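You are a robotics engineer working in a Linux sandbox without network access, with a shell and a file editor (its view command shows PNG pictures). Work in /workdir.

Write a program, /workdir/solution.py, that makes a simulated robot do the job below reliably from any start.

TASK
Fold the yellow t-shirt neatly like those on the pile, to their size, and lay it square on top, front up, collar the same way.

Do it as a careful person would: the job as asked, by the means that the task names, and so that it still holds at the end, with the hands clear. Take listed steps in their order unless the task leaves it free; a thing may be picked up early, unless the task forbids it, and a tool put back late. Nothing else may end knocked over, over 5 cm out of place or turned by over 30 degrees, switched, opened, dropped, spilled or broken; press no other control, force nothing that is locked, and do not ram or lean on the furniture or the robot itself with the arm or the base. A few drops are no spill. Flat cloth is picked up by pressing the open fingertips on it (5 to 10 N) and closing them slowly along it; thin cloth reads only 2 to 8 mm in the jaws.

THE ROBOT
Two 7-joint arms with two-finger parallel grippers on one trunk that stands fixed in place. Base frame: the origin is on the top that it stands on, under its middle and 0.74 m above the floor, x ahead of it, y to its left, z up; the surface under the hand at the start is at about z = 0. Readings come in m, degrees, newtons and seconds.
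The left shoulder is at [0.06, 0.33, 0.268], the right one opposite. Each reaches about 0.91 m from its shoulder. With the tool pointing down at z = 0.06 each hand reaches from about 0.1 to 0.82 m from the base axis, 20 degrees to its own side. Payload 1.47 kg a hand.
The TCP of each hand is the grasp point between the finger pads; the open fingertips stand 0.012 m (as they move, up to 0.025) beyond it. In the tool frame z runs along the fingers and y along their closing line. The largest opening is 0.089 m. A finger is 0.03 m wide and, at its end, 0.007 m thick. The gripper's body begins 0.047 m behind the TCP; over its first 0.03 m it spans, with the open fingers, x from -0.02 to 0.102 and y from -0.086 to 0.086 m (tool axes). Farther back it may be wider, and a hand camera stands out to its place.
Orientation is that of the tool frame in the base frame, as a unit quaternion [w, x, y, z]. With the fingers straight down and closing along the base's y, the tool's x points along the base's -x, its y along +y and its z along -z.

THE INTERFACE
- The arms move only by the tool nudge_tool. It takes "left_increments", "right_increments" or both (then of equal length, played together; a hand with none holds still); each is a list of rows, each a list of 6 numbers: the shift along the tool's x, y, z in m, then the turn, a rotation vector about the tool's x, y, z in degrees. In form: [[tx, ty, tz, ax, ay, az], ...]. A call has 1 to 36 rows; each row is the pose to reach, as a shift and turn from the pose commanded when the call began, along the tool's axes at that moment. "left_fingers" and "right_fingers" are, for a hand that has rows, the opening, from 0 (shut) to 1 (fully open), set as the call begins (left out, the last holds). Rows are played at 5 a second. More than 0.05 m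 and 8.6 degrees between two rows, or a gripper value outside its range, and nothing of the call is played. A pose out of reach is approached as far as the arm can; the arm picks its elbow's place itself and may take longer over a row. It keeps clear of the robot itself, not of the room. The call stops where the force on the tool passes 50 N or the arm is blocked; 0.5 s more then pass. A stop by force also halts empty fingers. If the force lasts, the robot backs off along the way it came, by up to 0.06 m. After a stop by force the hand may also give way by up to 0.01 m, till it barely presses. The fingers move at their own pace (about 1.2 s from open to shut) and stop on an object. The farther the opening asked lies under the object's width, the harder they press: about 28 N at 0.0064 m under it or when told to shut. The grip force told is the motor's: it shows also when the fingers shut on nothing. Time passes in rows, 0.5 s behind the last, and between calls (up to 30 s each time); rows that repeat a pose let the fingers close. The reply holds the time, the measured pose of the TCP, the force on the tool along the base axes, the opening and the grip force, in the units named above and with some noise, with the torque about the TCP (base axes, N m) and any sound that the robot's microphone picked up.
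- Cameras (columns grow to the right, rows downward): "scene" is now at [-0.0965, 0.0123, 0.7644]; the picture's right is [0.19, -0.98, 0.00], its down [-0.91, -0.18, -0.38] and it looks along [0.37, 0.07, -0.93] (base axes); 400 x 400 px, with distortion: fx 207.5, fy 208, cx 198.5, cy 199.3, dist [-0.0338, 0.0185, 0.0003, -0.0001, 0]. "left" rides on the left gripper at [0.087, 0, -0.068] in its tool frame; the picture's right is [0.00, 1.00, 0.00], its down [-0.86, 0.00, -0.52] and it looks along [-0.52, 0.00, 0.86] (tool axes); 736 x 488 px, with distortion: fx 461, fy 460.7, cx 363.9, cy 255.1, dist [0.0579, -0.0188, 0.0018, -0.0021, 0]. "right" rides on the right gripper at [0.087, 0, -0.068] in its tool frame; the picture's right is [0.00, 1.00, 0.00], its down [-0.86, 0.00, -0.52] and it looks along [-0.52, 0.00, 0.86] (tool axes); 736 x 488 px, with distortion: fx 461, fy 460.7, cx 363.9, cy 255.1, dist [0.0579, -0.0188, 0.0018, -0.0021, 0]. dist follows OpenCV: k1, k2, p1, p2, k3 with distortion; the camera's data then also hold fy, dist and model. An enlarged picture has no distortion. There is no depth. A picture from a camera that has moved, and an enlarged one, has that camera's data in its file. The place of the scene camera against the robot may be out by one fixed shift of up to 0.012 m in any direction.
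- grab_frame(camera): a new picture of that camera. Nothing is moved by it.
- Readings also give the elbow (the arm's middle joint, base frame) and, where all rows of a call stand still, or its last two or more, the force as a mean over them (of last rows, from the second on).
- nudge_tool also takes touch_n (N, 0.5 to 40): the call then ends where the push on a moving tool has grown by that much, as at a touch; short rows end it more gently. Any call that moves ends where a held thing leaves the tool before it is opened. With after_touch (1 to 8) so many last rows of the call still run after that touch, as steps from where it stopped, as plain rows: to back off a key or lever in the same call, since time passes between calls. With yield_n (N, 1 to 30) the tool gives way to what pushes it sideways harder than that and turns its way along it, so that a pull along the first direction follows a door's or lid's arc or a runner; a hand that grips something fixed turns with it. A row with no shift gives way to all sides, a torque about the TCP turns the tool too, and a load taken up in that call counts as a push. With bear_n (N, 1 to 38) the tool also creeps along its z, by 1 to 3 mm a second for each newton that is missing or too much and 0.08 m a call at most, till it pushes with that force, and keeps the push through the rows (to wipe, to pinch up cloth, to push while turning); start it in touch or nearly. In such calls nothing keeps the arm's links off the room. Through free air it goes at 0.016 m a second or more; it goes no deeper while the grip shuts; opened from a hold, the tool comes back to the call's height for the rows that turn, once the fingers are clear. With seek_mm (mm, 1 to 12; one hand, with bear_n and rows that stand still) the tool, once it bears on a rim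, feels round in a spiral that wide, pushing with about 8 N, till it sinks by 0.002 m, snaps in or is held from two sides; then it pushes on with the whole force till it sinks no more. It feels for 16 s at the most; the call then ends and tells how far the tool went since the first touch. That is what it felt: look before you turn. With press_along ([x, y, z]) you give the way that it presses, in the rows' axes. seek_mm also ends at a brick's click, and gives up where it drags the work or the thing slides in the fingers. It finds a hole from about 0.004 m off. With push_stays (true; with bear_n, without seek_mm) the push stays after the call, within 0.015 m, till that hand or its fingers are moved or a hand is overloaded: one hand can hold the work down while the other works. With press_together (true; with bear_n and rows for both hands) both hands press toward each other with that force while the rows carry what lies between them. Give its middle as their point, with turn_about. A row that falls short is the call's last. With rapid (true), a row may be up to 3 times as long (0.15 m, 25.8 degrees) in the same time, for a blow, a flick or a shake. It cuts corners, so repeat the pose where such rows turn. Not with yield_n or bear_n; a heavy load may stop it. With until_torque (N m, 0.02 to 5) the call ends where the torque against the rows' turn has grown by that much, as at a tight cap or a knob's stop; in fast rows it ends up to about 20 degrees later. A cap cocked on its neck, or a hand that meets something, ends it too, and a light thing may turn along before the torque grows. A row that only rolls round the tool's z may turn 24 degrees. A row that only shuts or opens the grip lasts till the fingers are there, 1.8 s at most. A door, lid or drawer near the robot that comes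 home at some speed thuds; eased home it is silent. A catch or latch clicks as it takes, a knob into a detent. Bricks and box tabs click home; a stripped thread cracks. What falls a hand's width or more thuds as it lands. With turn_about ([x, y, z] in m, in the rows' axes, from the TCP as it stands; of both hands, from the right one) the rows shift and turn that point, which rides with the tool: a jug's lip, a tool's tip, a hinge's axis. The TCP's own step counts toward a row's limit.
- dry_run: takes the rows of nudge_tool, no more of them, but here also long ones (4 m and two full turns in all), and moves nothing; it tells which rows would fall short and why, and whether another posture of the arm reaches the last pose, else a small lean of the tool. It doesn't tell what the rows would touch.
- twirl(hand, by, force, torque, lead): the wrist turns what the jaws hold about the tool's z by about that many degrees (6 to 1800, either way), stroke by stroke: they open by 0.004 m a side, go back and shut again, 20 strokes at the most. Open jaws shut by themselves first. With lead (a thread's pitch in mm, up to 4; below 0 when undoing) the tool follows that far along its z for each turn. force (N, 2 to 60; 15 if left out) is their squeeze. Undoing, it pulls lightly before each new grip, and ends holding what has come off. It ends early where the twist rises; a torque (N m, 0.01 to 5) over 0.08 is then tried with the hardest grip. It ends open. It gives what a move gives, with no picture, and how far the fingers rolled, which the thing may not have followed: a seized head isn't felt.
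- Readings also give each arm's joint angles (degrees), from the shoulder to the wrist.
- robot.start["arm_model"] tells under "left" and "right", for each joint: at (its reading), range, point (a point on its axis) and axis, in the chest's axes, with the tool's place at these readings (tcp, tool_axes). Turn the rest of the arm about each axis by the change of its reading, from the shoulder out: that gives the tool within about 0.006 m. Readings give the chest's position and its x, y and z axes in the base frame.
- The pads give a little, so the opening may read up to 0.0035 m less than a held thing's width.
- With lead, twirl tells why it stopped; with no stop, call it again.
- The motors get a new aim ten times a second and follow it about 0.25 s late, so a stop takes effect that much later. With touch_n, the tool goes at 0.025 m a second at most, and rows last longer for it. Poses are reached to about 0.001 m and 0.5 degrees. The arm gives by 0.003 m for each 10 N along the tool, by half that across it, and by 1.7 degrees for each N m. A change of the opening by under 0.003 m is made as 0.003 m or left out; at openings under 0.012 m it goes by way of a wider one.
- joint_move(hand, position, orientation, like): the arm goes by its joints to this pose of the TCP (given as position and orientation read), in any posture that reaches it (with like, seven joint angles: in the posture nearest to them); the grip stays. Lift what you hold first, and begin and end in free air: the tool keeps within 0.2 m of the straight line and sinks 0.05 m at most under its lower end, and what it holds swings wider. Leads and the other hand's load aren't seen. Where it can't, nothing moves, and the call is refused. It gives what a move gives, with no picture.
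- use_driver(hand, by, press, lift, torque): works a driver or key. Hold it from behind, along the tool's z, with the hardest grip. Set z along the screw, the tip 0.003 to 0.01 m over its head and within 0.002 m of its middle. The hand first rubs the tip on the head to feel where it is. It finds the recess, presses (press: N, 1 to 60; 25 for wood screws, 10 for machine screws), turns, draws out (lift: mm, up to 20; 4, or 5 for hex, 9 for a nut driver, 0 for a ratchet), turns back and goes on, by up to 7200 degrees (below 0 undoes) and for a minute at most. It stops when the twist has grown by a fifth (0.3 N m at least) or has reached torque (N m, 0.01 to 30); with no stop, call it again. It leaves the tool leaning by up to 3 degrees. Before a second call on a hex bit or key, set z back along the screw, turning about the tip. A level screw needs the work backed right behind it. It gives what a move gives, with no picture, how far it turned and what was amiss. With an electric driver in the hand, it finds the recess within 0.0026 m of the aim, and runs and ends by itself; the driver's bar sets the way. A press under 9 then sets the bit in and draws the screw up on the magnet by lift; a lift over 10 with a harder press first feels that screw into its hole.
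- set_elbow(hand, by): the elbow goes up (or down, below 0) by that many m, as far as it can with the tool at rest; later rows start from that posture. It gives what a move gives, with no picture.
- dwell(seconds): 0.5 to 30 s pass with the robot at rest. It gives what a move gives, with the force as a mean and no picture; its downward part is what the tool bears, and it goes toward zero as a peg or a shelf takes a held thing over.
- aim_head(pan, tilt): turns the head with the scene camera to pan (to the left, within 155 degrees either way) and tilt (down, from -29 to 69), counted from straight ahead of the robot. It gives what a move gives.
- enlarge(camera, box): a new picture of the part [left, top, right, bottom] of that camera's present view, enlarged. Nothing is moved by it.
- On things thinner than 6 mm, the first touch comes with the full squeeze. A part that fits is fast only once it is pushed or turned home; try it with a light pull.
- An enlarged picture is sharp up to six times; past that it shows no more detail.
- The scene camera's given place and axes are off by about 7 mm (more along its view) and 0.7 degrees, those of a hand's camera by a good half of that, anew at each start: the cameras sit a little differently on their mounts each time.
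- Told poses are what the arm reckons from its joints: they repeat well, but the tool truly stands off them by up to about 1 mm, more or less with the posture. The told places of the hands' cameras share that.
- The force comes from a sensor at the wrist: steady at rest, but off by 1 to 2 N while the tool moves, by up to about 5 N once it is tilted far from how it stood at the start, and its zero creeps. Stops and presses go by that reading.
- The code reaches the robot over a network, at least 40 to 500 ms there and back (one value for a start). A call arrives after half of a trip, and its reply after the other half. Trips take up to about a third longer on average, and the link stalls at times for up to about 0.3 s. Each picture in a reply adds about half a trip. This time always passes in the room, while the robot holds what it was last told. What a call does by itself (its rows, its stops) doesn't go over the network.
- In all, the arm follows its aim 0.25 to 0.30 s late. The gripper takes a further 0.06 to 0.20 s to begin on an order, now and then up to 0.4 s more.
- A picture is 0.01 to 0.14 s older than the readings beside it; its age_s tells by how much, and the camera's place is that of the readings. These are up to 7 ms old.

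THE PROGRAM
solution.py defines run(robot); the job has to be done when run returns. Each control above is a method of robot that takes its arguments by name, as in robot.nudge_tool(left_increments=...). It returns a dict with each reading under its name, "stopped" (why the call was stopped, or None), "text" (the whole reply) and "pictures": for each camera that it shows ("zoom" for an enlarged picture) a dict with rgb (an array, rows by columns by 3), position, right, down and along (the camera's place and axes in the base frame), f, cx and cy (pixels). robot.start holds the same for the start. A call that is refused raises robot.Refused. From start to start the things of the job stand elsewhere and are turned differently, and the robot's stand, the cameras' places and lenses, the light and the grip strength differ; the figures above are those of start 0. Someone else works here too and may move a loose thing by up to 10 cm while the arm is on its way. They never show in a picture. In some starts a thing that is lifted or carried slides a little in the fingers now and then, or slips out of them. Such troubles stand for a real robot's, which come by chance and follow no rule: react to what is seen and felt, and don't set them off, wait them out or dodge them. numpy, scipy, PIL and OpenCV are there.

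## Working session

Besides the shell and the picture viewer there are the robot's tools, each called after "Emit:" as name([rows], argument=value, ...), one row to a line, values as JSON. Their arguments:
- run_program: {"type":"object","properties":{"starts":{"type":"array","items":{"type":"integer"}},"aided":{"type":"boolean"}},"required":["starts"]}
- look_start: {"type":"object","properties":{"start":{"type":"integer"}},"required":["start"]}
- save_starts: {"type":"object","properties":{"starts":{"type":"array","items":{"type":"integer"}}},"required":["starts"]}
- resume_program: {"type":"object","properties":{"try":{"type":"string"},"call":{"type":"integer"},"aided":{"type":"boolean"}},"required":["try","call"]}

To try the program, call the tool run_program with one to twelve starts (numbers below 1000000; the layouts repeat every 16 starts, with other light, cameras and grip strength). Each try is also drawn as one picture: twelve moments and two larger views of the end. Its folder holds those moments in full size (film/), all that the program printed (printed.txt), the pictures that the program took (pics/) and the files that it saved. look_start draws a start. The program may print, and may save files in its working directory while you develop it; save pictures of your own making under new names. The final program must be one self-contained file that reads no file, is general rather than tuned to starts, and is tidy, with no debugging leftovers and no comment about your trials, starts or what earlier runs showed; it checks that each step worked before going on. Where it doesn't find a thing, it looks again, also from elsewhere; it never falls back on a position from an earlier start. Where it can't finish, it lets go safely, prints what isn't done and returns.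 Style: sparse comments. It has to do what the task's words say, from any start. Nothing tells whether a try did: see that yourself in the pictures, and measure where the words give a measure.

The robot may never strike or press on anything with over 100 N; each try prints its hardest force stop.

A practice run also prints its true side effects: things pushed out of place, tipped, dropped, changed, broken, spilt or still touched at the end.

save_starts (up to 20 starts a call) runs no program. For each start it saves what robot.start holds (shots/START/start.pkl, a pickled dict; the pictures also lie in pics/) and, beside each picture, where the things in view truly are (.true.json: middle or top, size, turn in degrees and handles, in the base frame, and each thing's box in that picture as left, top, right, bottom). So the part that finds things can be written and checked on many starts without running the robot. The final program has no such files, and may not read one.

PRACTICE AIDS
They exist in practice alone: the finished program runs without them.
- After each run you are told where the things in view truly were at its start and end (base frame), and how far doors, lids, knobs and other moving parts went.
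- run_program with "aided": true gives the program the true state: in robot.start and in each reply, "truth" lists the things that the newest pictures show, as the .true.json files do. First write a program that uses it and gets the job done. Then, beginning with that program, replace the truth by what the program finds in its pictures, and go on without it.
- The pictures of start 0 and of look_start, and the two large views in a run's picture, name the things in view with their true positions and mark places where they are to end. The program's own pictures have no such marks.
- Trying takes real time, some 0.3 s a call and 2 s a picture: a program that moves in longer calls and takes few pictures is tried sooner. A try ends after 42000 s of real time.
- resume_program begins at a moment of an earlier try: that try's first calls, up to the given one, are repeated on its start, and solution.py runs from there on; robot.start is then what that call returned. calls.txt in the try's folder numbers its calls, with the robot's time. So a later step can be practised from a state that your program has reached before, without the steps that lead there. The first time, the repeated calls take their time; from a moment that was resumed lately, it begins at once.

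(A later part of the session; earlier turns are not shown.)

```bash
cd /workdir; sed -n 420,830p solution.py
```

```text
# Half of the flat shirt's outline: across from its middle line, and down from its neck.
HALF_SHIRT = np.array([(0.054, 0), (0.13, 0.04), (0.215, 0.085), (0.185, 0.175), (0.157, 0.18), (0.157, LENGTH)])
SHIRT = np.vstack([HALF_SHIRT, HALF_SHIRT[::-1] * (-1, 1)])
STRIP = np.array([(0.054, 0), (0.085, 0.02), (0.085, LENGTH), (-0.085, LENGTH), (-0.085, 0.02), (-0.054, 0)])
SQUARE = np.array([(1, 1), (1, -1), (-1, -1), (-1, 1)])
BOTH = np.array([1, -1])


class Frame:
    """Places on a shirt: across to the left of its collar's direction, and down from its neck."""

    def __init__(self, neck, heading):
        self.neck, self.heading = np.asarray(neck, float), np.asarray(heading, float)
        self.up = unit(heading)
        self.across = left_of(self.up)

    def __getitem__(self, index):
        return Frame(self.neck[index], self.heading[index])

    def at(self, across, down):
        return self.neck + np.asarray(across)[..., None] * self.across - np.asarray(down)[..., None] * self.up

    def local(self, points):
        return dot(points - self.neck, self.across), dot(self.neck - points, self.up)


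class Pile(Frame):
    def __init__(self, neck, heading, width, length):
        super().__init__(neck, heading)
        self.width, self.length = width, length
        self.corners = self.at(SQUARE[:, 0] * width / 2, (1 + SQUARE[:, 1]) * length / 2)


def yellow(colour):
    return (colour[..., 1] < -0.28) & (colour[..., 0] > -0.1)


def blue(colour):
    return (colour[..., 1] > 0.35) & (colour[..., 0] < -0.25) & (colour[..., 1] + 0.35 * colour[..., 0] > 0.2)


def red(colour):
    return colour[..., 0] > 0.4


def white(colour):
    return (colour[..., 1] > 0.05) & (colour[..., 2] > 0.05) & (colour[..., 0] > -0.22)


def bare(colour):
    return np.all(abs(colour - (0, 0, -0.2)) < (0.08, 0.1, 0.45), -1)


def find_boat(grid, colour, mask):
    """The rough frame of a shirt whose print shows, or None."""
    hull = largest(opened(red(colour) & mask, 1))
    if hull.sum() * grid.cell ** 2 < 4e-4:
        return None
    middle = grid.xy[hull].mean(0)
    sails = opened(white(colour) & mask & (norm(grid.xy - middle) < 0.08), 1)
    if sails.sum() * grid.cell ** 2 < 6e-4:
        return None
    heading = angle(grid.xy[sails].mean(0) - middle) + SAIL_SLANT
    return Frame(middle + HULL * unit(heading), heading)


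class Cloth:
    """The yellow shirt as seen from above."""

    def __init__(self, grid, mask, boat=None):
        self.grid, self.mask, self.boat = grid, mask, boat
        self.points = grid.xy[mask]
        self.outline = grid.outline(mask)
        self.centre, self.area = self.points.mean(0), mask.sum() * grid.cell ** 2
        self.distance = grid.cell * (ndimage.distance_transform_edt(~mask) - ndimage.distance_transform_edt(mask))

    def inward(self, point, reach=0.03):
        way = self.points[norm(self.points - point) < reach].mean(0) - point
        return way / norm(way)

    def farthest(self, way):
        return self.outline[np.argmax(self.outline @ way)]

    def ends(self):
        rim = self.outline[::2]
        return rim[list(np.unravel_index(np.argmax(norm(rim[:, None] - rim)), (len(rim),) * 2))]

    def gaps(self, points):
        """How far the points lie outside the outline; negative inside."""
        return self.grid.read(self.distance, points)

    def reach(self, starts, way):
        """How far the cloth goes on from each start."""
        steps = np.arange(0, 0.5, 0.001)
        return steps[np.argmax(self.gaps(starts[..., None, :] + steps[:, None] * way) > 0, -1)]

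    def edge(self, starts, way, inset=0):
        return starts + (self.reach(starts, way) - inset)[..., None] * way

    def sides(self, frame, downs):
        """How far it reaches to the left and to the right of the frame's middle line."""
        return np.array([self.reach(frame.at(0, downs), side * frame.across) for side in BOTH])

    def fit(self, guess, shape):
        """The frame near the guess in which the shape lies best on the outline."""
        rim = np.concatenate(np.linspace(shape, np.roll(shape, -1, 0), 6, endpoint=False)).T
        fits = [optimize.least_squares(lambda x: self.gaps(Frame(x[:2], x[2]).at(*rim)),
                                       [*(guess.at(0, HULL) + HULL * unit(heading)), heading],
                                       loss="soft_l1", f_scale=0.005, x_scale=(0.01, 0.01, 3))
                for heading in guess.heading + np.array([0, -12, 12])]
        x = min(fits, key=lambda fit: fit.cost).x
        return Frame(x[:2], x[2])

    def collar(self, frame):
        """The middle between the collar's two tips, as (across, down)."""
        across, down = frame.local(self.outline)
        tips = [np.argmin(np.where(abs(side * across - 0.05) < 0.035, down - 0.2 * side * across, 1)) for side in BOTH]
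        return across[tips].mean(), down[tips].mean()

    def squared(self, guess, shape, downs):
        """The frame midway between the sides, with its neck at the collar's end."""
        frame = self.fit(guess, shape)
        left, right = self.sides(frame, downs)
        slope, shift = stats.siegelslopes((left - right) / 2, downs)
        frame = Frame(frame.at(shift, 0), frame.heading - np.degrees(slope))
        return Frame(frame.at(0, self.collar(frame)[1]), frame.heading)

    def off_middle(self, frame):
        return frame.local(self.boat.at(0, HULL))[0] if self.boat else 0.0

    def as_flat(self, guess):
        """Its frame as a spread shirt, and how far it is from lying flat: under 1 is good."""
        downs = np.linspace(0.23, 0.38, 7)
        frame = self.squared(guess, SHIRT, downs)
        lengths = [self.reach(frame.at(0.09 * BOTH, 0.2), way * frame.up) for way in BOTH]
        flaws = [(self.sides(frame, downs) - 0.157) / 0.028, (lengths[0] - 0.175) / 0.025, (lengths[1] + 0.2 - LENGTH) / 0.03,
                 self.off_middle(frame) / 0.016]
        return frame, np.array([np.max(np.abs(flaw)) for flaw in flaws])

    def as_strip(self, guess, width):
        """Its frame with the sides tucked under, and how far it is from a neat strip: under 1 is good."""
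        downs = np.linspace(0.06, 0.39, 12)
        frame = self.squared(guess, STRIP, downs)
        sides = self.sides(frame, downs)
        across, down = frame.local(self.outline)
        flaws = [(sides.sum(0).mean() - width) / 0.022, (abs(across).max() - sides.mean()) / 0.025,
                 (down.max() - LENGTH) / 0.03, self.off_middle(frame) / 0.022]
        return frame, np.abs(flaws)

    def as_packet(self, pile):
        """How far it is from lying neatly on the pile: under 1 is good."""
        across, down = pile.local(self.outline)
        sides = np.median(self.sides(pile, np.linspace(0.05, 0.19, 8)), 1)
        widest = np.array([across.max(), -across.min()])
        misses = [*(sides - pile.width / 2), *(widest - pile.width / 2), *(widest - sides),
                  down.min(), down.max() - pile.length]
        return np.abs([*np.divide(misses, 0.028), wrap(self.boat.heading - pile.heading) / 20 if self.boat else 9])


class Eyes:
    """Finds the pile and the shirt."""

    def __init__(self, arms, wood):
        self.arms, self.wood = arms, wood
        self.fix = np.zeros(6)
        self.scene = None

    def grab(self):
        return corrected(self.arms.call("grab_frame", camera="scene")["pictures"]["scene"], self.fix)

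    def look(self):
        self.scene = self.grab()

    def zoom(self, points):
        uv = project(self.scene, points)
        limit = np.array(self.scene["rgb"].shape[1::-1]) - 1
        half = np.clip(np.ptp(uv, axis=0).max() / 2, 33, limit.min() / 2)
        middle = np.clip((uv.min(0) + uv.max(0)) / 2, half, limit - half)
        box = [int(v) for v in (*(middle - half), *(middle + half))]
        return corrected(self.arms.call("enlarge", camera="scene", box=box)["pictures"]["zoom"], self.fix)

    def colours(self, picture, grid, z):
        return tint(sample(picture, joined(grid.xy, z))) - self.wood

    def patch(self, test, z):
        """The largest patch on the table that passes the test, on a coarse raster."""
        grid = Grid(self.arms.table.mean(0), 0.8, 0.005)
        return grid, largest(closed(opened(test(self.colours(self.scene, grid, z)) & grid.draw(self.arms.table), 1), 4))

    def close_up(self, test, z):
        """A fine raster round that patch, and its colours."""
        coarse, patch = self.patch(test, z)
        if patch.sum() * coarse.cell ** 2 < 0.008:
            raise Trouble(f"the {test.__name__} shirt is not in sight")
        low, high = coarse.xy[patch].min(0) - 0.04, coarse.xy[patch].max(0) + 0.04
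        grid = Grid((low + high) / 2, max(high - low) / 2, 0.0015)
        hull = coarse.outline(cv2.dilate(patch.astype(np.uint8), disc(8)))
        return grid, self.colours(self.zoom(joined(hull, z)), grid, z)

    def moved(self, test, z):
        """Whether a new picture shows the bare table where that patch was."""
        grid, patch = self.patch(test, z)
        return opened(patch & bare(self.colours(self.grab(), grid, z)), 2).sum() * grid.cell ** 2 > 0.0012

    def pile(self):
        grid, colour = self.close_up(blue, PILE_TOP - 0.006)
        top = ndimage.binary_fill_holes(largest(opened(blue(colour), 2)))
        boat = find_boat(grid, colour, cv2.erode(top.astype(np.uint8), disc(10)) > 0)
        if not boat:
            raise Trouble("the front of the pile's top shirt is hidden")
        rim = grid.outline(top)

        def box(heading):
            across, down = Frame((0, 0), heading).local(rim)
            return np.percentile(across, [4, 96]) + (-0.006, 0.006), np.percentile(down, [0.5, 96]) + (-0.005, 0.005)

        heading = min(boat.heading + np.arange(-15, 15, 0.5), key=lambda h: np.prod(np.ptp(box(h), axis=1)))
        across, down = box(heading)
        return Pile(Frame((0, 0), heading).at(across.mean(), down[0]), wrap(heading), np.ptp(across), np.ptp(down))

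    def cloth(self, z):
        grid, colour = self.close_up(yellow, z)
        plain = opened(yellow(colour) & grid.draw(self.arms.table), 1)
        printed = closed(plain, 20) & (red(colour) | blue(colour) | white(colour))
        mask = ndimage.binary_fill_holes(largest(closed(plain | opened(printed, 2), 3)))
        return Cloth(grid, mask, find_boat(grid, colour, mask))

    def carved(self, cloth, hand):
        """Takes away what the hand's camera shows to be bare table, so that raised folds do not widen the outline."""
        rgb = sample(self.arms.call("grab_frame", camera=hand)["pictures"][hand], joined(cloth.grid.xy, 0.004))
        colour, lit = tint(rgb), rgb.max(-1) > 50
        if (lit & ~cloth.mask).sum() < 1000:
            return cloth
        colour -= np.median(colour[lit & ~cloth.mask], 0)
        table = lit & np.all(abs(colour - (0, 0, -0.25)) < (0.12, 0.2, 0.5), -1)
        table = cv2.erode(largest(opened(table, 2)).astype(np.uint8), disc(2)) > 0
        return Cloth(cloth.grid, largest(opened(cloth.mask & ~table, 2)))


# A line is [x, y, z of the middle between the fingertips, turn, width].
# At a turn of 0 the left hand is straight to the left of the right one.

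def line_between(left, right, z):
    return joined((left + right) / 2, z, wrap(angle(left - right) - 90), norm(left - right))


def tips_of(line):
    half = line[..., 4:] / 2 * unit(line[..., 3] + 90)
    return {hand: joined(line[..., :2] + SIDE[hand] * half, line[..., 2]) for hand in HANDS}


def lines_along(frame, facing, width, path):
    """Lines across the frame at each (down, z). With a facing of 1, the left hand is on the frame's left."""
    return [joined(frame.at(0, down), z, wrap(frame.heading + 90 * (facing - 1)), width) for down, z in path]


def within_twist(hand, tips, heading):
    way = azimuth(hand, tips)
    return way + np.clip(heading - way, -MAX_TWIST, MAX_TWIST)


def poses_on(line, offsets, toes):
    """The hands' poses on a line: turned against it by the offsets, with the fingers leaning inward by the toes."""
    poses = {}
    for (hand, tips), toe in zip(tips_of(line).items(), toes):
        heading = within_twist(hand, tips, offsets[hand] + line[..., 3])
        poses[hand] = joined(tips, heading, *toe * unit(line[..., 3] - 90 * SIDE[hand]).T)
    return poses


def toes_of(poses, turn):
    return np.array([dot(poses[hand][..., 4:], unit(turn - 90 * SIDE[hand])).mean() for hand in HANDS])


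def cramp(hand, tips):
    """How much too near the robot the fingertips are for the elbow to stay in front."""
    own, other, post = (norm(tips[..., :2] - at) for at in (BASE[hand], BASE[hand] * (1, -1), 0))
    return (0.02 * over(own - 0.6) + 0.25 * over(0.31 - own) + over(0.27 - own)
            + 0.1 * over(0.32 - other) + over(0.26 - other) + 0.1 * over(0.22 - post))


def grips(table, lines, skew=0):
    """The four ways to pinch at the first line, and what each costs on all lines.

    A way is each hand's heading against the line's turn. With no skew, the jaws close across the line.
    """
    offsets, cost = {}, 0
    for k, line in enumerate(lines):
        line, poses, down = line[..., None, :], {}, k in (0, len(lines) - 1)
        for (hand, tips), flips in zip(tips_of(line).items(), ([0, 0, 180, 180], [0, 180, 0, 180])):
            if k == 0:
                way = azimuth(hand, tips) - line[..., 3]
                offsets[hand] = way + wrap(90 + skew + np.array(flips) - way)
            heading = offsets[hand] + line[..., 3]
            pose = poses[hand] = upright(hand, tips, within_twist(hand, tips, heading))
            lean, uneven = norm(pose[..., 4:]), abs(dot(pose[..., 4:], left_of(unit(heading))))
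            cost = cost + cramp(hand, tips) + 1e-4 * lean + 2e-3 * over(lean - (12 if k == 0 else 30))
            cost = cost + 5e-5 * over(abs(heading - azimuth(hand, tips)) - 130)
            cost = cost + (5e-4 + 1.5e-3 * down) * abs(pose[..., 3] - heading) + 1e-3 * down * uneven
        turn = abs(line[..., 3])
        cost = cost + faults(table, poses, over(0.165 - line[..., 4])).sum(-1) + 2e-4 * over(turn - 60) + 3e-3 * over(turn - 90)
    return offsets, cost


def least_cost(table, *lines, skew=0):
    return grips(table, lines, skew)[1].min(-1)


def crowding(table, pile, points):
    """How far cloth at these points would come too near the table's edge, the pile or the robot."""
    posts = np.array([BASE["left"], BASE["right"], (0.02, 0)])
    rooms = np.min([inside(table, points), -inside(pile.corners, points) - 0.01,
                    np.minimum(points[..., 0] - 0.04, norm(points[..., None, :] - posts).min(-1) - 0.07)], -1)
    return np.tensordot((2, 4, 2), over(0.012 - rooms), 1) + 0.15 * over(0.05 - rooms.min(0))


def placements(table, pile, footprint, hands):
    """Frames in which the footprint (across, down) fits on the table and the hands end clear of the pile, and their costs."""
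    rim = np.concatenate(np.linspace(footprint, np.roll(footprint, -1, 0), 3, endpoint=False))
    points = np.concatenate([rim, (rim[::3] + footprint.mean(0)) / 2, [footprint.mean(0)]])
    x, y, heading = np.mgrid[0.06:0.8:0.02, -0.6:0.61:0.02, -180:180:10].reshape(3, -1)
    frames = Frame(joined(x[:, None], y), heading)
    frames = frames[inside(table, frames.neck) > 0]
    cost = crowding(table, pile, frames[:, None].at(*points.T))
    cost += 4 * over(0.035 + inside(pile.corners, frames[:, None].at(*hands))).max(-1)
    best = np.argsort(cost)[:max(np.sum(cost < 0.02), 2500)]
    return frames[best], cost[best]


class Lay:
    """A way to lay held cloth down: the hands' path as (down, z), and the frames in which it may be run.

    A frame's neck is where the hands end, and its heading is the way they travel.
    The sequel tells what each frame will cost in the next step.
    """

    def __init__(self, table, path, width, frames, costs, sequel=None, skew=0):
        self.table, self.path, self.width, self.sequel, self.skew = table, path, width, sequel, skew
        self.frames, self.costs = frames, costs

    def best(self, facing, start=None):
        """The cheapest plan with this facing, from a pinch at the start line if there is one."""
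        keep = np.flatnonzero(abs(wrap(self.frames.heading + 90 * (facing - 1))) <= 110)[:4000]
        if not len(keep):
            return None
        lines = lines_along(self.frames[keep], facing, self.width, [self.path[k] for k in (0, 2, -1)])
        start = lines[0] if start is None else start
        offsets, cost = grips(self.table, [start, (start + lines[0]) / 2, *lines], self.skew)
        shift = lines[0] - start
        cost = cost + (self.costs[keep] + 0.01 * norm(shift[:, :2]) + 3e-5 * abs(shift[:, 3]))[:, None]
        short = np.argsort(cost.min(-1))[:1200]
        keep, cost = keep[short], cost[short]
        if self.sequel:
            cost = cost + self.sequel(self.frames[keep])[:, None]
        row, way = np.unravel_index(np.argmin(cost), cost.shape)
        offsets = {hand: offsets[hand][..., way] for hand in HANDS}
        return Plan(cost[row, way], start, offsets, self.frames[keep[row]], facing, self.path)

    def plan(self, spots, lead):
        """The best plan to pinch at two spots. The side of them to which lead points goes ahead."""
        starts = [line_between(*ends, 0) for ends in (spots, spots[::-1])]
        plans = [self.best(np.sign(dot(lead, unit(start[3]))), start) for start in starts if abs(start[3]) <= 120]
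        if not any(plans):
            raise Trouble("the hands cannot lay the cloth from there")
        return min(filter(None, plans), key=lambda plan: plan.cost)


class Plan:
    """Where the hands pinch and how they are turned, and the frame in which they then lay the cloth."""

    def __init__(self, cost, line, offsets, frame, facing, path):
        self.cost, self.line, self.offsets = cost, line, offsets
        self.frame, self.facing, self.path = frame, facing, path

    def lines(self, width):
        return lines_along(self.frame, self.facing, width, self.path)


class Worker:
    """What the hands do with cloth, whatever the step."""

    def __init__(self, robot):
        table, wood = find_table(robot.start["pictures"]["scene"])
        self.arms = Arms(robot, table)
        self.eyes = Eyes(self.arms, wood)
        self.pile = None
        self.held = {}
        self.refuge = None

    @property
    def table(self):
        return self.arms.table

    def go(self, goals, **options):
        self.check_arrival(goals, self.arms.move(goals, **options))

    def check_arrival(self, goals, stopped):
        miss = max(norm(self.arms.pose(hand)[:3] - way[-1][:3]) for hand, way in goals.items())
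        if miss > 0.02:
            raise Trouble(f"a hand fell short by {miss:.2f} m: {stopped}")

    def travel(self, poses):
        """Moves the empty hands one after the other, first the one that has room."""
        def blocked(hand):
            return faults(self.table, {**self.arms.poses(), hand: poses[hand]})[-1]

        for hand in sorted(poses, key=blocked):
            if norm((self.arms.pose(hand) - poses[hand]) * (1, 1, 1, 1e-3, 1e-3, 1e-3)) > 0.005:
                self.check_arrival({hand: [poses[hand]]}, self.arms.travel(hand, poses[hand]))

    def park(self, opening=None):
```

```bash
cd /workdir; sed -n 830,1210p solution.py
```

```text
    def park(self, opening=None):
        """Takes the hands up and out of the camera's way."""
        lifted, parked = {}, {}
        for hand, pose in self.arms.poses().items():
            ways = -SIDE[hand] * np.arange(0, 60, 5)
            spots = BASE[hand] + 0.34 * unit(ways)
            best = np.argmax(np.minimum(inside(self.table, spots), 0.15))
            pointing = axes(pose)[2]
            pose[:3] += pointing * over(0.15 - pose[2]) / min(pointing[2], -0.7)
            lifted[hand] = [pose]
            parked[hand] = joined(spots[best], 0.33, np.clip(pose[3], ways[best] - 90, ways[best] + 90), 0, 0)
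        self.arms.move(lifted, opening=opening)
        self.travel(parked)

    def set_up(self):
        """Finds the table, and the scene camera's true place from where it sees the fingertips."""
        self.arms.call("aim_head", pan=0, tilt=60)
        self.park(opening=0)
        self.eyes.look()
        eye, middle, sightings = self.eyes.scene["position"][:2], self.table.mean(0), []
        for x, y in ((0.46, 0.28), (0.24, 0.13), (0.42, 0.12)):
            goals = {}
            for hand in HANDS:
                spots = np.linspace((x, SIDE[hand] * y), middle, 20)
                spot = spots[np.argmax(np.minimum(inside(self.table, spots), 0.16))]
                goals[hand] = [joined(spot, 0.14, angle(spot - eye), *(-25 * unit(angle(spot - eye))))]
            self.arms.move(goals)
            for pose in self.arms.poses().values():
                picture = self.eyes.zoom(pose[None, :3])
                *points, match = find_tips(picture, pose)
                if match > 0.85:
                    sightings.append((picture, *points))
            if len(sightings) >= 4:
                break
        self.eyes.fix = camera_fix(sightings)
        self.park(opening=OPEN)
        self.eyes.look()
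        self.arms.table, self.eyes.wood = find_table(self.eyes.scene)

    def look_behind(self, cloth):
        """Looks back at the cloth from its far side with a hand's camera."""
        way = angle(cloth.centre - self.eyes.scene["position"][:2])
        views = [(hand, upright(hand, joined(cloth.centre + 0.12 * unit(way + turn), 0.27), way + turn), turn)
                 for hand in HANDS for turn in (0, -30, 30)]
        hand, pose, _ = min(views, key=lambda v: faults(self.table, {v[0]: v[1]}).sum() + 1e-4 * abs(v[2])
                            + 1e-3 * norm(v[1][4:]) + 0.01 * norm(v[1][:2] - BASE[v[0]]))
        self.travel({hand: pose})
        return self.eyes.carved(cloth, hand)

    def press_and_shut(self, hands, force):
        for _ in range(9):
            self.arms.stay(hands, 4, bear_n=force)
            if min(self.arms.force(hand)[2] for hand in hands) > 0.6 * force:
                break
        for _ in range(3):
            self.arms.stay(hands, 1, 0, bear_n=force)
            if max(map(self.arms.width, hands)) < 0.01:
                break

    def pinch(self, plan, z, opening, least, force=6, bends=(0, 0), toes=(0, 0), retry=(0, 0)):
        """Presses the open fingertips on the cloth and shuts them, again where they hold less than the least."""
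        arms = self.arms
        ways = {}
        for hand, pose in poses_on(plan.line, plan.offsets, toes).items():
            floor = z + PACKET_TOP * (inside(self.pile.corners, pose[:2]) > -0.012)
            # Near its base the hand comes in higher, where the elbow can stay upright.
            hover = np.interp(norm(pose[:2] - BASE[hand]), (0.27, 0.36), (0.22, 0.11))
            ways[hand] = joined(pose[:2], floor + np.linspace(hover, 0, 4), pose[3] + bends[HANDS.index(hand)], *pose[4:])
        ways = eased(self.table, ways, {}, level=True)
        low = {hand: way[-1] for hand, way in ways.items()}
        self.travel({hand: way[0] for hand, way in ways.items()})
        self.go({hand: [low[hand]] for hand in HANDS}, opening=opening, level=True, step=0.02)
        if self.eyes.moved(yellow, CLOTH_TOP):
            raise Trouble("the shirt has moved")
        self.press_and_shut(HANDS, force)
        thin = [hand for hand in HANDS if arms.width(hand) < least]
        if thin:
            arms.stay(thin, 1, opening + 0.005, bear_n=2)
            arms.move({hand: [low[hand] + (0, 0, 0.01, 0, 0, 0), low[hand] + (*retry, 0, 0, 0, 0)] for hand in thin}, step=0.02)
            self.press_and_shut(thin, force + 2)
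        self.held = {hand: pose[3] - self.line()[3] for hand, pose in arms.poses().items()}
        self.refuge = self.line()
        self.check_hold()

    def line(self):
        left, right = self.arms.poses().values()
        return line_between(left[:2], right[:2], (left[2] + right[2]) / 2)

    def check_hold(self):
        if any(self.arms.width(hand) < 0.001 for hand in self.held):
            raise Trouble("the cloth is not in the fingers")

    def through(self, lines, toes=(0, 0)):
        """The hands' goals for taking the held cloth through the lines, with the fingers leaning inward by the toes."""
        keys = np.vstack([self.line(), *lines])
        keys = np.concatenate([np.linspace(a, b, 2 + int(abs(b[3] - a[3]) / 6.4))[1:] for a, b in zip(keys, keys[1:])])
        return poses_on(keys, self.held, toes)

    def carry(self, lines, toes=(0, 0), step=0.035):
        self.go(self.through(lines, toes), step=step, stiff=any(toes))
        self.check_hold()

    def lift(self, toward, line, toes=(0, 0)):
        """Peels the held cloth off the table toward a point, and takes it to the line."""
        now = self.line()
        self.carry([joined(toward, line[2], *now[3:]), joined(line[:4], now[4])], toes)

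    def tauten(self, most, step):
        """Draws the hands apart till the cloth pulls on them. Returns their distance."""
        apart = most / 2 * unit(self.line()[3] + 90)
        self.arms.move({hand: [pose + (*(SIDE[hand] * apart), 0, 0, 0, 0)] for hand, pose in self.arms.poses().items()},
                       step=step, touch_n=2.5)
        self.check_hold()
        return self.line()[4]

    def let_go(self, away=(0, 0, 0), opening=0.05):
        self.held = {}
        self.arms.stay(HANDS, 1, opening)
        if np.any(away):
            self.arms.move({hand: [pose + (*away, 0, 0, 0)] for hand, pose in self.arms.poses().items()}, step=0.012)

    def pat(self, offsets, lines):
        """Presses the fingertips lightly on the cloth at each line."""
        for line in lines:
            now, goals = self.arms.poses(), poses_on(line, offsets, (0, 0))
            self.arms.move({hand: [joined(pose[:2], line[2] + 0.05, *pose[3:]) for pose in (now[hand], goals[hand])]
                            for hand in HANDS})
            self.arms.move({hand: [goal] for hand, goal in goals.items()}, step=0.007, touch_n=10)

    def put_down(self):
        """Lowers what hangs from the hands where it came from, and takes them clear. Returns whether the cloth was moved."""
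        now = self.line()
        moved = bool(self.held) and norm(now[:3] - self.refuge[:3]) > 0.02
        if moved and now[2] > 0.08:
            heights = now[2], self.refuge[2] + 0.06
            self.arms.move(self.through([joined(self.refuge[:2], z, self.refuge[3], now[4]) for z in heights]))
        self.let_go()
        self.park()
        return moved


HANG = 0.395            # of the shirt below the hands, held by its hem or shoulders
TUCK_BITE, STACK_BITE = 0.04, 0.06      # the jaws' opening before they pinch
SWELL = 0.021           # by which the strip widens as it is folded in half
TAPER = 0.011           # by which the sides are tucked in more at the hem, so that the lower half stays hidden
TOE = 7                 # fingers that point inward keep the tucked sides shut while the strip hangs
MAX_BEND = 12
HEAP_AREA = 0.06        # a shirt that covers less of the table is a heap
MAX_STEPS, REFOLD_STEPS = 14, 6

# The hands' paths as they lay the cloth: how far they have still to go, and their height.
CUFFS_PATH = [(0.26, 0.35), (0.27, 0.285), (0.13, 0.215), (0.02, 0.13), (0, 0.02)]
FLAT_PATH = [(HANG + 0.035, HANG + 0.065), (HANG + 0.04, HANG + 0.015), (HANG - 0.02, HANG - 0.03), (0.04, 0.035), (0, 0.018)]
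PATS = [(down, PILE_TOP + 0.004) for down in (0.075, 0.04, 0.005)]


def tuck_path(panel):
    return [(panel - 0.18, panel + 0.19), (panel - 0.058, panel + 0.065), (panel + 0.03, panel - 0.005),
            (panel - 0.03, panel - 0.025), (0.04, 0.04), (0, 0.014)]


def stack_path(drop):
    return [(drop - 0.01, PILE_TOP + drop + 0.06), (drop + 0.01, PILE_TOP + drop + 0.01),
            (drop - 0.04, PILE_TOP + drop - 0.025), (0.03, PILE_TOP + 0.038), (0, PILE_TOP + 0.021)]


class Job(Worker):
    """The steps of the job. Each returns the frame in which it has left the shirt."""

    @property
    def panel(self):
        """From the pinch for the first side fold to the second one."""
        return self.pile.width - SWELL - 0.015

    @property
    def fold(self):
        """From the neck down to the cross fold."""
        return self.pile.length + 0.0085

    def stack_lay(self):
        drop = self.fold - STACK_BITE / 2
        frames = Frame([self.pile.at(0, drop - 0.003)], [self.pile.heading + 180])
        return Lay(self.table, stack_path(drop), 0.14, frames, np.zeros(1))

    def tuck_lays(self):
        """The lays for a shirt held along its left and along its right side."""
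        half = np.array([(0.195, -0.025), (0.225, 0.005), (0.225, 0.14), (0.195, 0.17)])
        footprint = np.vstack([half, half[::-1] * (-1, 1)])
        room = placements(self.table, self.pile, footprint, (0.19 * BOTH, -0.06))
        stack = self.stack_lay()

        def stacking(frames, side):
            ends, costs = (frames.at(0, -0.015), frames.at(0, 0.125)), []
            for order in BOTH:
                start = line_between(*ends[::order], 0.015)
                lay = lines_along(stack.frames, -order * side, stack.width, stack.path[::2])
                costs.append(least_cost(self.table, start, *lay) + 5 * least_cost(self.table, start))
            return np.min(costs, 0)

        return {side: Lay(self.table, tuck_path(self.panel), 0.37, *room, lambda frames, side=side: stacking(frames, side))
                for side in BOTH}

    def spread(self, cloth):
        """Lifts a heap by its two farthest ends, which are the sleeves as a rule, and draws it out."""
        cloth = self.look_behind(cloth)
        ends = cloth.ends()
        inward = np.array([cloth.inward(end) for end in ends])

        def hem_pinch(frames):
            corners = frames.at(0.125, 0.19), frames.at(-0.125, 0.19)
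            return np.min([least_cost(self.table, line_between(*corners[::order], 0), skew=90) for order in BOTH], 0)

        footprint = np.array([(0.21, -0.03), (0.15, 0.26), (-0.15, 0.26), (-0.21, -0.03)])
        room = placements(self.table, self.pile, footprint, (0.21 * BOTH, -0.02))
        spots = ends + np.linspace(0.015, 0.03, 6)[:, None, None] * inward
        spots = spots[np.argmin(np.maximum(inside(self.pile.corners, spots), -0.026), 0), [0, 1]]
        plan = Lay(self.table, CUFFS_PATH, 0.41, *room, hem_pinch).plan(spots, self.pile.up)
        bends = [np.clip(wrap(angle(inward[np.argmin(norm(ends - tips[:2]))]) - plan.line[3] - 90, 180), -25, 25)
                 for tips in tips_of(plan.line).values()]
        self.pinch(plan, 0.012, 0.03, 0.0025, bends=bends)
        self.held = plan.offsets
        self.lift(plan.line[:2], plan.lines(plan.line[4])[0])
        width = self.tauten(0.52 - plan.line[4], 0.045)
        self.carry(plan.lines(width - 0.01))
        self.let_go()
        return Frame(plan.frame.at(0, 0.22 - LENGTH), plan.frame.heading)

    def lay_flat(self, spots, lead, toward, by_hem):
        """Hangs the shirt by its hem or its shoulders and lays it out where its sides can be tucked under."""
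        def shirt(frames):
            return Frame(frames.at(0, HANG if by_hem else HANG - LENGTH), frames.heading + 180 * by_hem)

        tucks = [(side, lay.best(facing)) for side, lay in self.tuck_lays().items() for facing in BOTH]

        def tucking(frames):
            costs = []
            for side, tuck in tucks:
                if tuck:
                    edge = Frame(shirt(frames).at(side * self.panel / 2, 0.225), shirt(frames).heading + 90 * side)
                    start, first = lines_along(edge, tuck.facing, 0.37, [(0, 0)])[0], tuck.lines(0.37)[0]
                    costs.append(tuck.cost + least_cost(self.table, start, (start + first) / 2, first))
            return np.min(costs, 0)

        footprint = SHIRT + (0, 0.04) * (SHIRT[:, 1:] == LENGTH) + (0, HANG - LENGTH)
        if by_hem:
            footprint = (0, HANG) - SHIRT + (0, 0.035) * (SHIRT[:, 1:] == 0)
        room = placements(self.table, self.pile, footprint, (0.14 * BOTH, 0))
        plan = Lay(self.table, FLAT_PATH, norm(spots[0] - spots[1]), *room, tucking, skew=90 * by_hem).plan(spots, lead)
        inward, width = toward - spots.mean(0), plan.line[4]
        self.pinch(plan, 0.012, 0.04 if by_hem else 0.03, 0.0032, retry=0.008 * inward / norm(inward))
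        self.lift(toward, plan.lines(width)[0])
        if width < 0.21:
            width = self.tauten(0.25 - width, 0.006)
        self.carry(plan.lines(width), step=0.025)
        self.let_go()
        return shirt(plan.frame)

    def by_hem(self, cloth, frame):
        corners = np.array([cloth.farthest(0.7 * side * frame.across - frame.up) for side in BOTH])
        hem = Frame(corners.mean(0), angle(corners[0] - corners[1]) - 90)
        spots = cloth.edge(hem.at(BOTH * (norm(corners[0] - corners[1]) / 2 - 0.032), -0.08), -hem.up, 0.028)
        return self.lay_flat(spots, -hem.up, hem.at(0, -0.15), True)

    def by_shoulders(self, cloth, frame, turn_over=False):
        """Pinches beside the collar where the shirt is folded, so that the sleeves can drop out."""
        across = np.clip(cloth.sides(frame, 0.15).mean() - 0.035, 0.065, 0.1)
        spots = cloth.edge(frame.at(cloth.collar(frame)[0] + across * BOTH, 0.15), frame.up, 0.014)
        return self.lay_flat(spots, -frame.up if turn_over else frame.up, frame.at(0, 0.17), False)

    def tuck(self, cloth, frame):
        """Hangs the shirt along one side fold, and lays it down in an S so that both sides end underneath."""
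        choices = []
        collar = np.clip(cloth.collar(frame)[0], -0.018, 0.018)
        for side, lay in self.tuck_lays().items():
            spots = np.array([cloth.edge(frame.at(side * self.panel / 2 + shift, 0.2), way * frame.up, 0.026)
                              for way, shift in zip(BOTH, (collar, -side * TAPER / 2))])
            try:
                choices.append((lay.plan(spots, side * frame.across), side, frame.local(spots.mean(0))[1]))
            except Trouble:
                continue
        if not choices:
            raise Trouble("the hands cannot tuck the sides under from there")
        plan, side, middle = min(choices, key=lambda choice: choice[0].cost)
        self.pinch(plan, 0.012, TUCK_BITE, 0.0032)
        self.lift(plan.line[:2] - 0.15 * side * frame.across, plan.lines(plan.line[4])[0])
        width, goals = self.tauten(0.04, 0.003), {}
        for hand in HANDS:
            taper = TAPER * (SIDE[hand] == side * plan.facing)
            lane = Frame(plan.frame.at(0, taper / 2), plan.frame.heading)
            goals[hand] = self.through(lines_along(lane, plan.facing, width, tuck_path(self.panel - taper)))[hand]
        self.go(goals, step=0.02)
        self.check_hold()
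        self.let_go(away=(*(0.04 * plan.frame.up), 0.006), opening=0.025)
        return Frame(plan.frame.at(-side * middle, (self.panel - TUCK_BITE) / 2), plan.frame.heading - 90 * side)

    def stack(self, cloth, frame):
        """Lifts the strip at its middle, so that it folds in half, and lays it on the pile."""
        rims = np.array([cloth.edge(frame.at(0, self.fold), side * frame.across) for side in BOTH])
        inset = min(0.022, (norm(rims[0] - rims[1]) - 0.13) / 2)
        plan = self.stack_lay().plan(rims - np.outer(BOTH, inset * frame.across), -frame.up)
        lines = np.array(plan.lines(plan.line[4]))
        hanging = eased(self.table, poses_on(lines, plan.offsets, (TOE, TOE)), {}, stiff=True)
        bends = [np.mean(hanging[hand][:, 3] - lines[:, 3]) - plan.offsets[hand] for hand in HANDS]
        self.pinch(plan, 0.016, STACK_BITE, 0.006, force=8, bends=np.clip(bends, -MAX_BEND, MAX_BEND),
                   toes=np.clip(toes_of(hanging, lines[0, 3]) - TOE, 0, MAX_BEND))
        width, toes = self.line()[4], over(toes_of(self.arms.poses(), plan.line[3])) + TOE
        self.lift(plan.line[:2], plan.lines(width)[0], toes)
        self.arms.stay(HANDS, 3)
        if self.eyes.moved(blue, PILE_TOP):
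            self.carry([joined(plan.line[:2], self.line()[2], plan.line[3], width)], toes)
            self.eyes.look()
            self.pile = self.eyes.pile()
            plan.frame = self.stack_lay().frames[0]
        self.carry(plan.lines(width), toes, step=0.02)
        self.let_go(away=(*(0.025 * plan.frame.up), 0.02), opening=0.032)
        self.pat(plan.offsets, lines_along(plan.frame, plan.facing, width, PATS))
        return self.pile

    def look(self, height):
        """Finds the pile and the shirt, turning the head where they are not in sight."""
        for pan in (25, -25, 0):
            self.eyes.look()
            try:
                cloth = self.eyes.cloth(height)
                if not self.pile or inside(self.pile.corners, cloth.points).max() < 0.01:
                    self.pile = self.eyes.pile()
                return cloth
            except Trouble as trouble:
                missing = trouble
                self.arms.call("aim_head", pan=pan, tilt=60)
        raise missing

    def next_step(self, cloth, last, frame):
        """Chooses a step from how the shirt lies and from the last step. Returns it and its arguments."""
        if last == self.spread:
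            return self.by_hem, cloth, frame
        if cloth.boat and last == self.tuck:
            strip, flaws = cloth.as_strip(cloth.boat, self.pile.width - SWELL)
            if flaws.max() < 1:
                return self.stack, cloth, strip
        if cloth.boat and last in (self.tuck, self.stack):
            return self.by_shoulders, cloth, frame
        if cloth.area < HEAP_AREA or not (cloth.boat or frame):
            return self.spread, cloth
        frame, flaws = cloth.as_flat(cloth.boat or frame)
        if flaws.max() < 1:
            return (self.tuck, cloth, frame) if cloth.boat else (self.by_shoulders, cloth, frame, True)
        return self.by_hem if last == self.by_shoulders else self.by_shoulders, cloth, frame

    def work(self):
        """Takes step after step, each chosen from a new look, till the shirt lies on the pile."""
        self.set_up()
        last = frame = None
        failures = 0
        for steps_left in range(MAX_STEPS, -1, -1):
            stacked = last == self.stack
            cloth = self.look(PACKET_TOP if stacked else CLOTH_TOP)
            if stacked and cloth.as_packet(self.pile).max() < 1:
                return
            if steps_left < (REFOLD_STEPS if stacked else 1):
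                raise Trouble("the shirt does not lie neatly folded on the pile")
            step, *args = self.next_step(cloth, last, frame) if failures < 2 else (self.spread, cloth)
            try:
                last, frame, failures = step, step(*args), 0
                self.park()
            except (Trouble, self.arms.robot.Refused) as trouble:
                print(f"{step.__name__} did not work: {trouble}")
                failures += 1
                if self.put_down():
                    last = frame = None


def run(robot):
    job = Job(robot)
    try:
        job.work()
        print("The shirt lies folded on the pile.")
    except (Trouble, robot.Refused) as trouble:
        print(f"Not done: {trouble}")
        if job.held:
            job.let_go()
```

```bash
cd /workdir; cat dev/taper.py; cat dev/final_ends.py; cat dev/log.py; cat dev/build.sh; ls runs; nproc
```

```text
"""taper.py RUNS...: widening of the shoulders in the last step"""
import sys,pickle,glob,json,numpy as np
exec(open('/workdir/dev/col2.py').read().split("rows=[]")[0])
def endpic(d,D):
    E=[l for l in D['looks'] if l['tag']=='end']
    if E: return E[-1]
    L=[l for l in D['looks'] if 'pile' in l][-1]; f=sorted(glob.glob(d+'/pics/*_zoom.json'))[-3]
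    cam={k:np.array(v) for k,v in json.load(open(f)).items()}; cam['rgb']=cv2.imread(f[:-4]+'png')[...,::-1].copy()
    return dict(L,picture=corrected(cam,L['fix']))
rows=[]
for run in sys.argv[1:]:
  for d in sorted(glob.glob('/workdir/runs/'+run+'_*')):
    D=pickle.load(open(d+'/data.pkl','rb')); C=D['calls']
    if d.endswith('141'): continue
    try: S=[l for l in D['looks'] if l['tag']=='strip'][-1]; E=endpic(d,D)
    except Exception as e: print(d,e); continue
    P=Pile(*E['pile']); s=cloth_of(S,0.01)
    if not s.boat: continue
    g=s.as_strip(s.boat,0.189)[0]
    c=cloth_of(dict(E,frame=(P.neck,P.heading)),0.057)
    shut=[i for i,c_ in enumerate(C) if (c_[1].get('left_fingers')==0 or c_[1].get('right_fingers')==0) and 'bear_n' in c_[1]]
    k=shut[-1]; r=min(i for i,c_ in enumerate(C) if i>k and c_[1].get('left_fingers'))
    q0=poses(C[k][2]); o=np.argsort(-g.local(q0[:,:2])[0]); q0=q0[o]
    hang=[poses(c_[2])[o] for c_ in C[k+1:r] if c_[0]=='nudge_tool']; q1=[q for q in hang if q[0,2]>0.28][-1]; q2=hang[-1]
    def feats(q):
        a=q[0,:2]-q[1,:2]; a/=norm(a); ahead=left_of(a)
        return -BOTH*(q[:,4:]@a), BOTH*wrap(q[:,3]-angle(a),180), q[:,4:]@ahead
    t0,y0,b0=feats(q0); t1,y1,b1=feats(q1); t2,y2,b2=feats(q2)
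    kt=[i for i in shut if i<k-8][-1]; held=np.sign(np.mean([l for l in [Frame(*[l for l in D['looks'] if l['tag'].endswith('laid')][-1]['frame']).local(poses(C[kt][2])[:,:2])[0]]]))
    sd=np.array([0.045,0.06,0.075]); ss=s.sides(g,sd).mean(1)-BOTH*g.local(q0[:,:2])[0]; sf=s.sides(g,np.array([0.22,0.237])).mean(1)-BOTH*g.local(q0[:,:2])[0]
    hq=BOTH*P.local(q2[:,:2])[0]
    ps=c.sides(P,sd).mean(1)-hq; pm=c.sides(P,np.array([0.1,0.115,0.13])).mean(1)-hq; pf=c.sides(P,np.array([0.19,0.2])).mean(1)-hq
    view=P.local(E['picture']['position'][:2])[0]
    Y=(S['truth'] or {}).get('yellow'); cuff=np.sort(abs(g.local(np.array(Y['own_corners'])[2:,:2])[0])) if Y else [np.nan]*2
    rows.append([int(run),int(d.split('start')[1]),*(1000*np.r_[ss.sum(),sf.sum(),ps.sum(),pm.sum(),pf.sum(),norm(q2[0,:2]-q2[1,:2])]),(t1-t0).sum(),(y1-y0).sum(),(t2-t0).sum(),(y2-y0).sum(),abs(y0).sum(),y0.sum(),(b1-b0).sum(),1000*(ps-ss)[0 if held>0 else 1],1000*(ps-ss)[1 if held>0 else 0],100*view,C[r][2]['time_s']-C[k][2]['time_s']])
    print(' '.join('%5.0f'%v for v in rows[-1]))
print('  run start strS  strF  pkS   pkM   pkF   gap  toeH  yawH  toeE  yawE |y0|   y0  backH dHeld dOther view  time')
R_=np.array(rows); np.set_printoptions(precision=2); print(R_.mean(0)); print(R_.std(0)); 
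print(np.corrcoef(np.c_[R_[:,4]-R_[:,2],R_].T)[0,1:]); pickle.dump(R_,open('/tmp/taper.pkl','wb'))
"""final_ends.py RUN: last zoom of a plain build, rectified in the frame of the pile as last seen; prints sizes in cm"""
import sys,glob,json,cv2,numpy as np
exec(''.join(open('/workdir/dev/'+f).read() for f in ('p1.py','p2.py','p3.py')))
def load(f):
    cam={k:(np.array(v) if isinstance(v,list) else v) for k,v in json.load(open(f)).items()}
    cam['rgb']=cv2.imread(f[:-4]+'png')[...,::-1].copy(); return cam
class A: pass
S=460; ims=[]
for d in sorted(glob.glob('/workdir/runs/'+sys.argv[1]+'_*')):
    scenes=sorted(glob.glob(d+'/pics/*_scene.json')); zooms=sorted(glob.glob(d+'/pics/*_zoom.json'))
    num=lambda f:int(f.split('/')[-1].split('_')[0])
    a=A(); a.table,wood=find_table(load(scenes[-1])); e=Eyes(a,wood); P=None
    for z in zooms[-2::-1]:
        e.scene=load([s for s in scenes if num(s)<num(z)][-1]); cam=load(z); e.zoom=lambda pts:cam
        try:
            P=e.pile()
            if abs(P.width-0.189)<0.01 and abs(P.length-0.229)<0.01: break
        except Exception as x: pass
    e.scene=load(scenes[-1]); cam=load(zooms[-1]); e.zoom=lambda pts:cam
    c=e.cloth(0.06); across,down=P.local(c.outline); downs=np.linspace(0.05,0.2,7); s=c.sides(P,downs); med=np.median(s,1)
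    print(d[-3:],'pile %.1fx%.1f | packet %.1f (%.1f..%.1f) x %.1f | edges L %+.1f R %+.1f collar %+.1f fold %+.1f | widest beyond pile L %+.1f R %+.1f | collar off %+.1f | turn %+.1f'%(
        *(100*np.array([P.width,P.length,med.sum(),s.sum(0).min(),s.sum(0).max(),np.ptp(down),*(med-P.width/2),-down.min(),down.max()-P.length,across.max()-P.width/2,-across.min()-P.width/2,c.collar(P)[0]])),
        np.degrees(np.polyfit(downs,(s[0]-s[1])/2,1)[0])))
    half=0.16;m=0.115
    t=np.linspace(-half,half,S); U,V=np.meshgrid(-t,t+m)
    im=sample(cam,joined(P.at(U,V),0.062)).copy()
    px=lambda u,v:(int((half-u)/2/half*S),int((v-m+half)/2/half*S))
    cv2.rectangle(im,px(P.width/2,0),px(-P.width/2,P.length),(255,0,0),1)
    cv2.putText(im,d[-3:],(3,14),0,0.5,(255,0,0),1); ims.append(im)
cols=4; ims+=[0*ims[0]]*(-len(ims)%cols)
cv2.imwrite('/tmp/m.png',np.vstack([np.hstack(ims[i:i+cols]) for i in range(0,len(ims),cols)])[...,::-1])


_look, _next, _run = Job.look, Job.next_step, run
def look(w, height):
    name, frame = getattr(w, "_last", None), getattr(w, "_frame", None)
    if time.time() - _T0 > 15000: raise Trouble("experiment out of time")
    if GHOST and name:
        g = Grid(frame.at(0, 0.2), 0.4, 0.0015)
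        shape = {"spread": np.array([(.21, .19), (.15, .435), (-.15, .435), (-.21, .19)]), "tuck": STRIP, "stack": np.minimum(STRIP, 0.23)}.get(name, SHIRT)
        if name == "by_shoulders" and w._narrow: shape = SHIRT * (0.75, 1)
        return Cloth(g, g.draw(frame.at(*shape.T)), frame)
    cloth = (w.mock_look() if GHOST else _look(w, height))
    keep(w, TAGS.get(name, "start" if name is None else name), w.eyes.shirt, cloth, pile=(w.pile.neck, w.pile.heading, w.pile.width, w.pile.length), frame=None if frame is None else (frame.neck, frame.heading))
    if name == "stack": log("FLAWS packet", _packet(cloth, w.pile)); end(w)
    elif cloth.boat and name: log("FLAWS flat", cloth.as_flat(cloth.boat)[1], "strip", cloth.as_strip(cloth.boat, w.pile.width - SWELL)[1])
    return cloth
Job.look = look
_packet = Cloth.as_packet
def traced(name):
    f = getattr(Job, name)
    def step(w, *a):
        log("STEP", name); w._narrow = getattr(w, "_last", None) in ("tuck", "stack"); w._now = name
        try:
            frame = f(w, *a)
        except Exception as e:
            log("TROUBLE", name, repr(e)); w._last = "failed " + name; raise
        w._last, w._frame = name, frame
        DATA.setdefault('frames', []).append((name, frame.neck, frame.heading))
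        return frame
    step.__name__ = name
    setattr(Job, name, step)
for _n in ("spread", "by_hem", "by_shoulders", "tuck", "stack"): traced(_n)
def run(robot):
    try:
        _run(robot)
    except Exception as e:
        log(traceback.format_exc()); print("crashed", e)
    finally:
        pickle.dump(DATA, open("data.pkl", "wb"))
cd /workdir/dev; (cat p1.py p2.py p3.py p4.py p5.py p6.py dbg.py $1; echo "GHOST = False") > ../solution.py; python3 -c "import ast;ast.parse(open('/workdir/solution.py').read())"
003_start1
004_start1
004_start11
004_start4
005_start0
006_start1
006_start10
006_start11
006_start12
006_start2
006_start3
006_start4
006_start5
008_start0
008_start12
008_start13
008_start14
008_start15
008_start17
008_start2
008_start3
008_start6
008_start7
008_start8
008_start9
009_start0
009_start1
009_start12
009_start13
009_start14
009_start15
009_start4
009_start5
009_start6
009_start7
009_start8
009_start9
010_start0
010_start10
010_start11
010_start12
010_start13
010_start14
010_start15
010_start2
010_start3
010_start7
010_start8
010_start9
011_start0
011_start1
011_start10
011_start11
011_start13
011_start15
011_start2
011_start3
011_start4
011_start5
011_start6
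011_start7
012_start0
012_start1
012_start10
012_start12
012_start13
012_start15
012_start2
012_start5
012_start6
012_start7
012_start8
012_start9
013_start0
013_start1
013_start13
013_start14
013_start15
013_start2
013_start3
013_start4
013_start5
013_start6
013_start7
013_start8
014_start0
014_start1
014_start10
014_start11
014_start12
014_start13
014_start15
014_start3
014_start6
014_start7
014_start8
014_start9
015_start0
015_start1
015_start10
015_start12
015_start13
015_start14
015_start15
015_start3
015_start5
015_start6
015_start8
015_start9
016_start33
016_start34
016_start40
016_start41
016_start42
016_start43
016_start44
016_start46
016_start54
016_start55
016_start63
016_start70
017_start48
017_start51
017_start52
017_start53
017_start56
017_start59
017_start60
017_start61
017_start62
017_start71
017_start79
017_start86
018_start101
018_start102
018_start103
018_start104
018_start105
018_start107
018_start108
018_start109
018_start110
018_start111
018_start112
018_start114
019_start128
019_start130
019_start131
019_start133
019_start134
019_start135
019_start136
019_start137
019_start139
019_start140
019_start141
019_start143
020_start144
020_start145
020_start147
020_start149
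020_start150
020_start151
020_start152
020_start153
020_start154
020_start156
020_start157
020_start158
021_start160
021_start161
021_start162
021_start163
021_start164
021_start165
021_start166
021_start168
021_start169
021_start171
021_start174
021_start175
022_start177
022_start179
022_start183
022_start184
022_start185
022_start186
022_start188
022_start189
022_start190
022_start201
022_start206
022_start207
2
```

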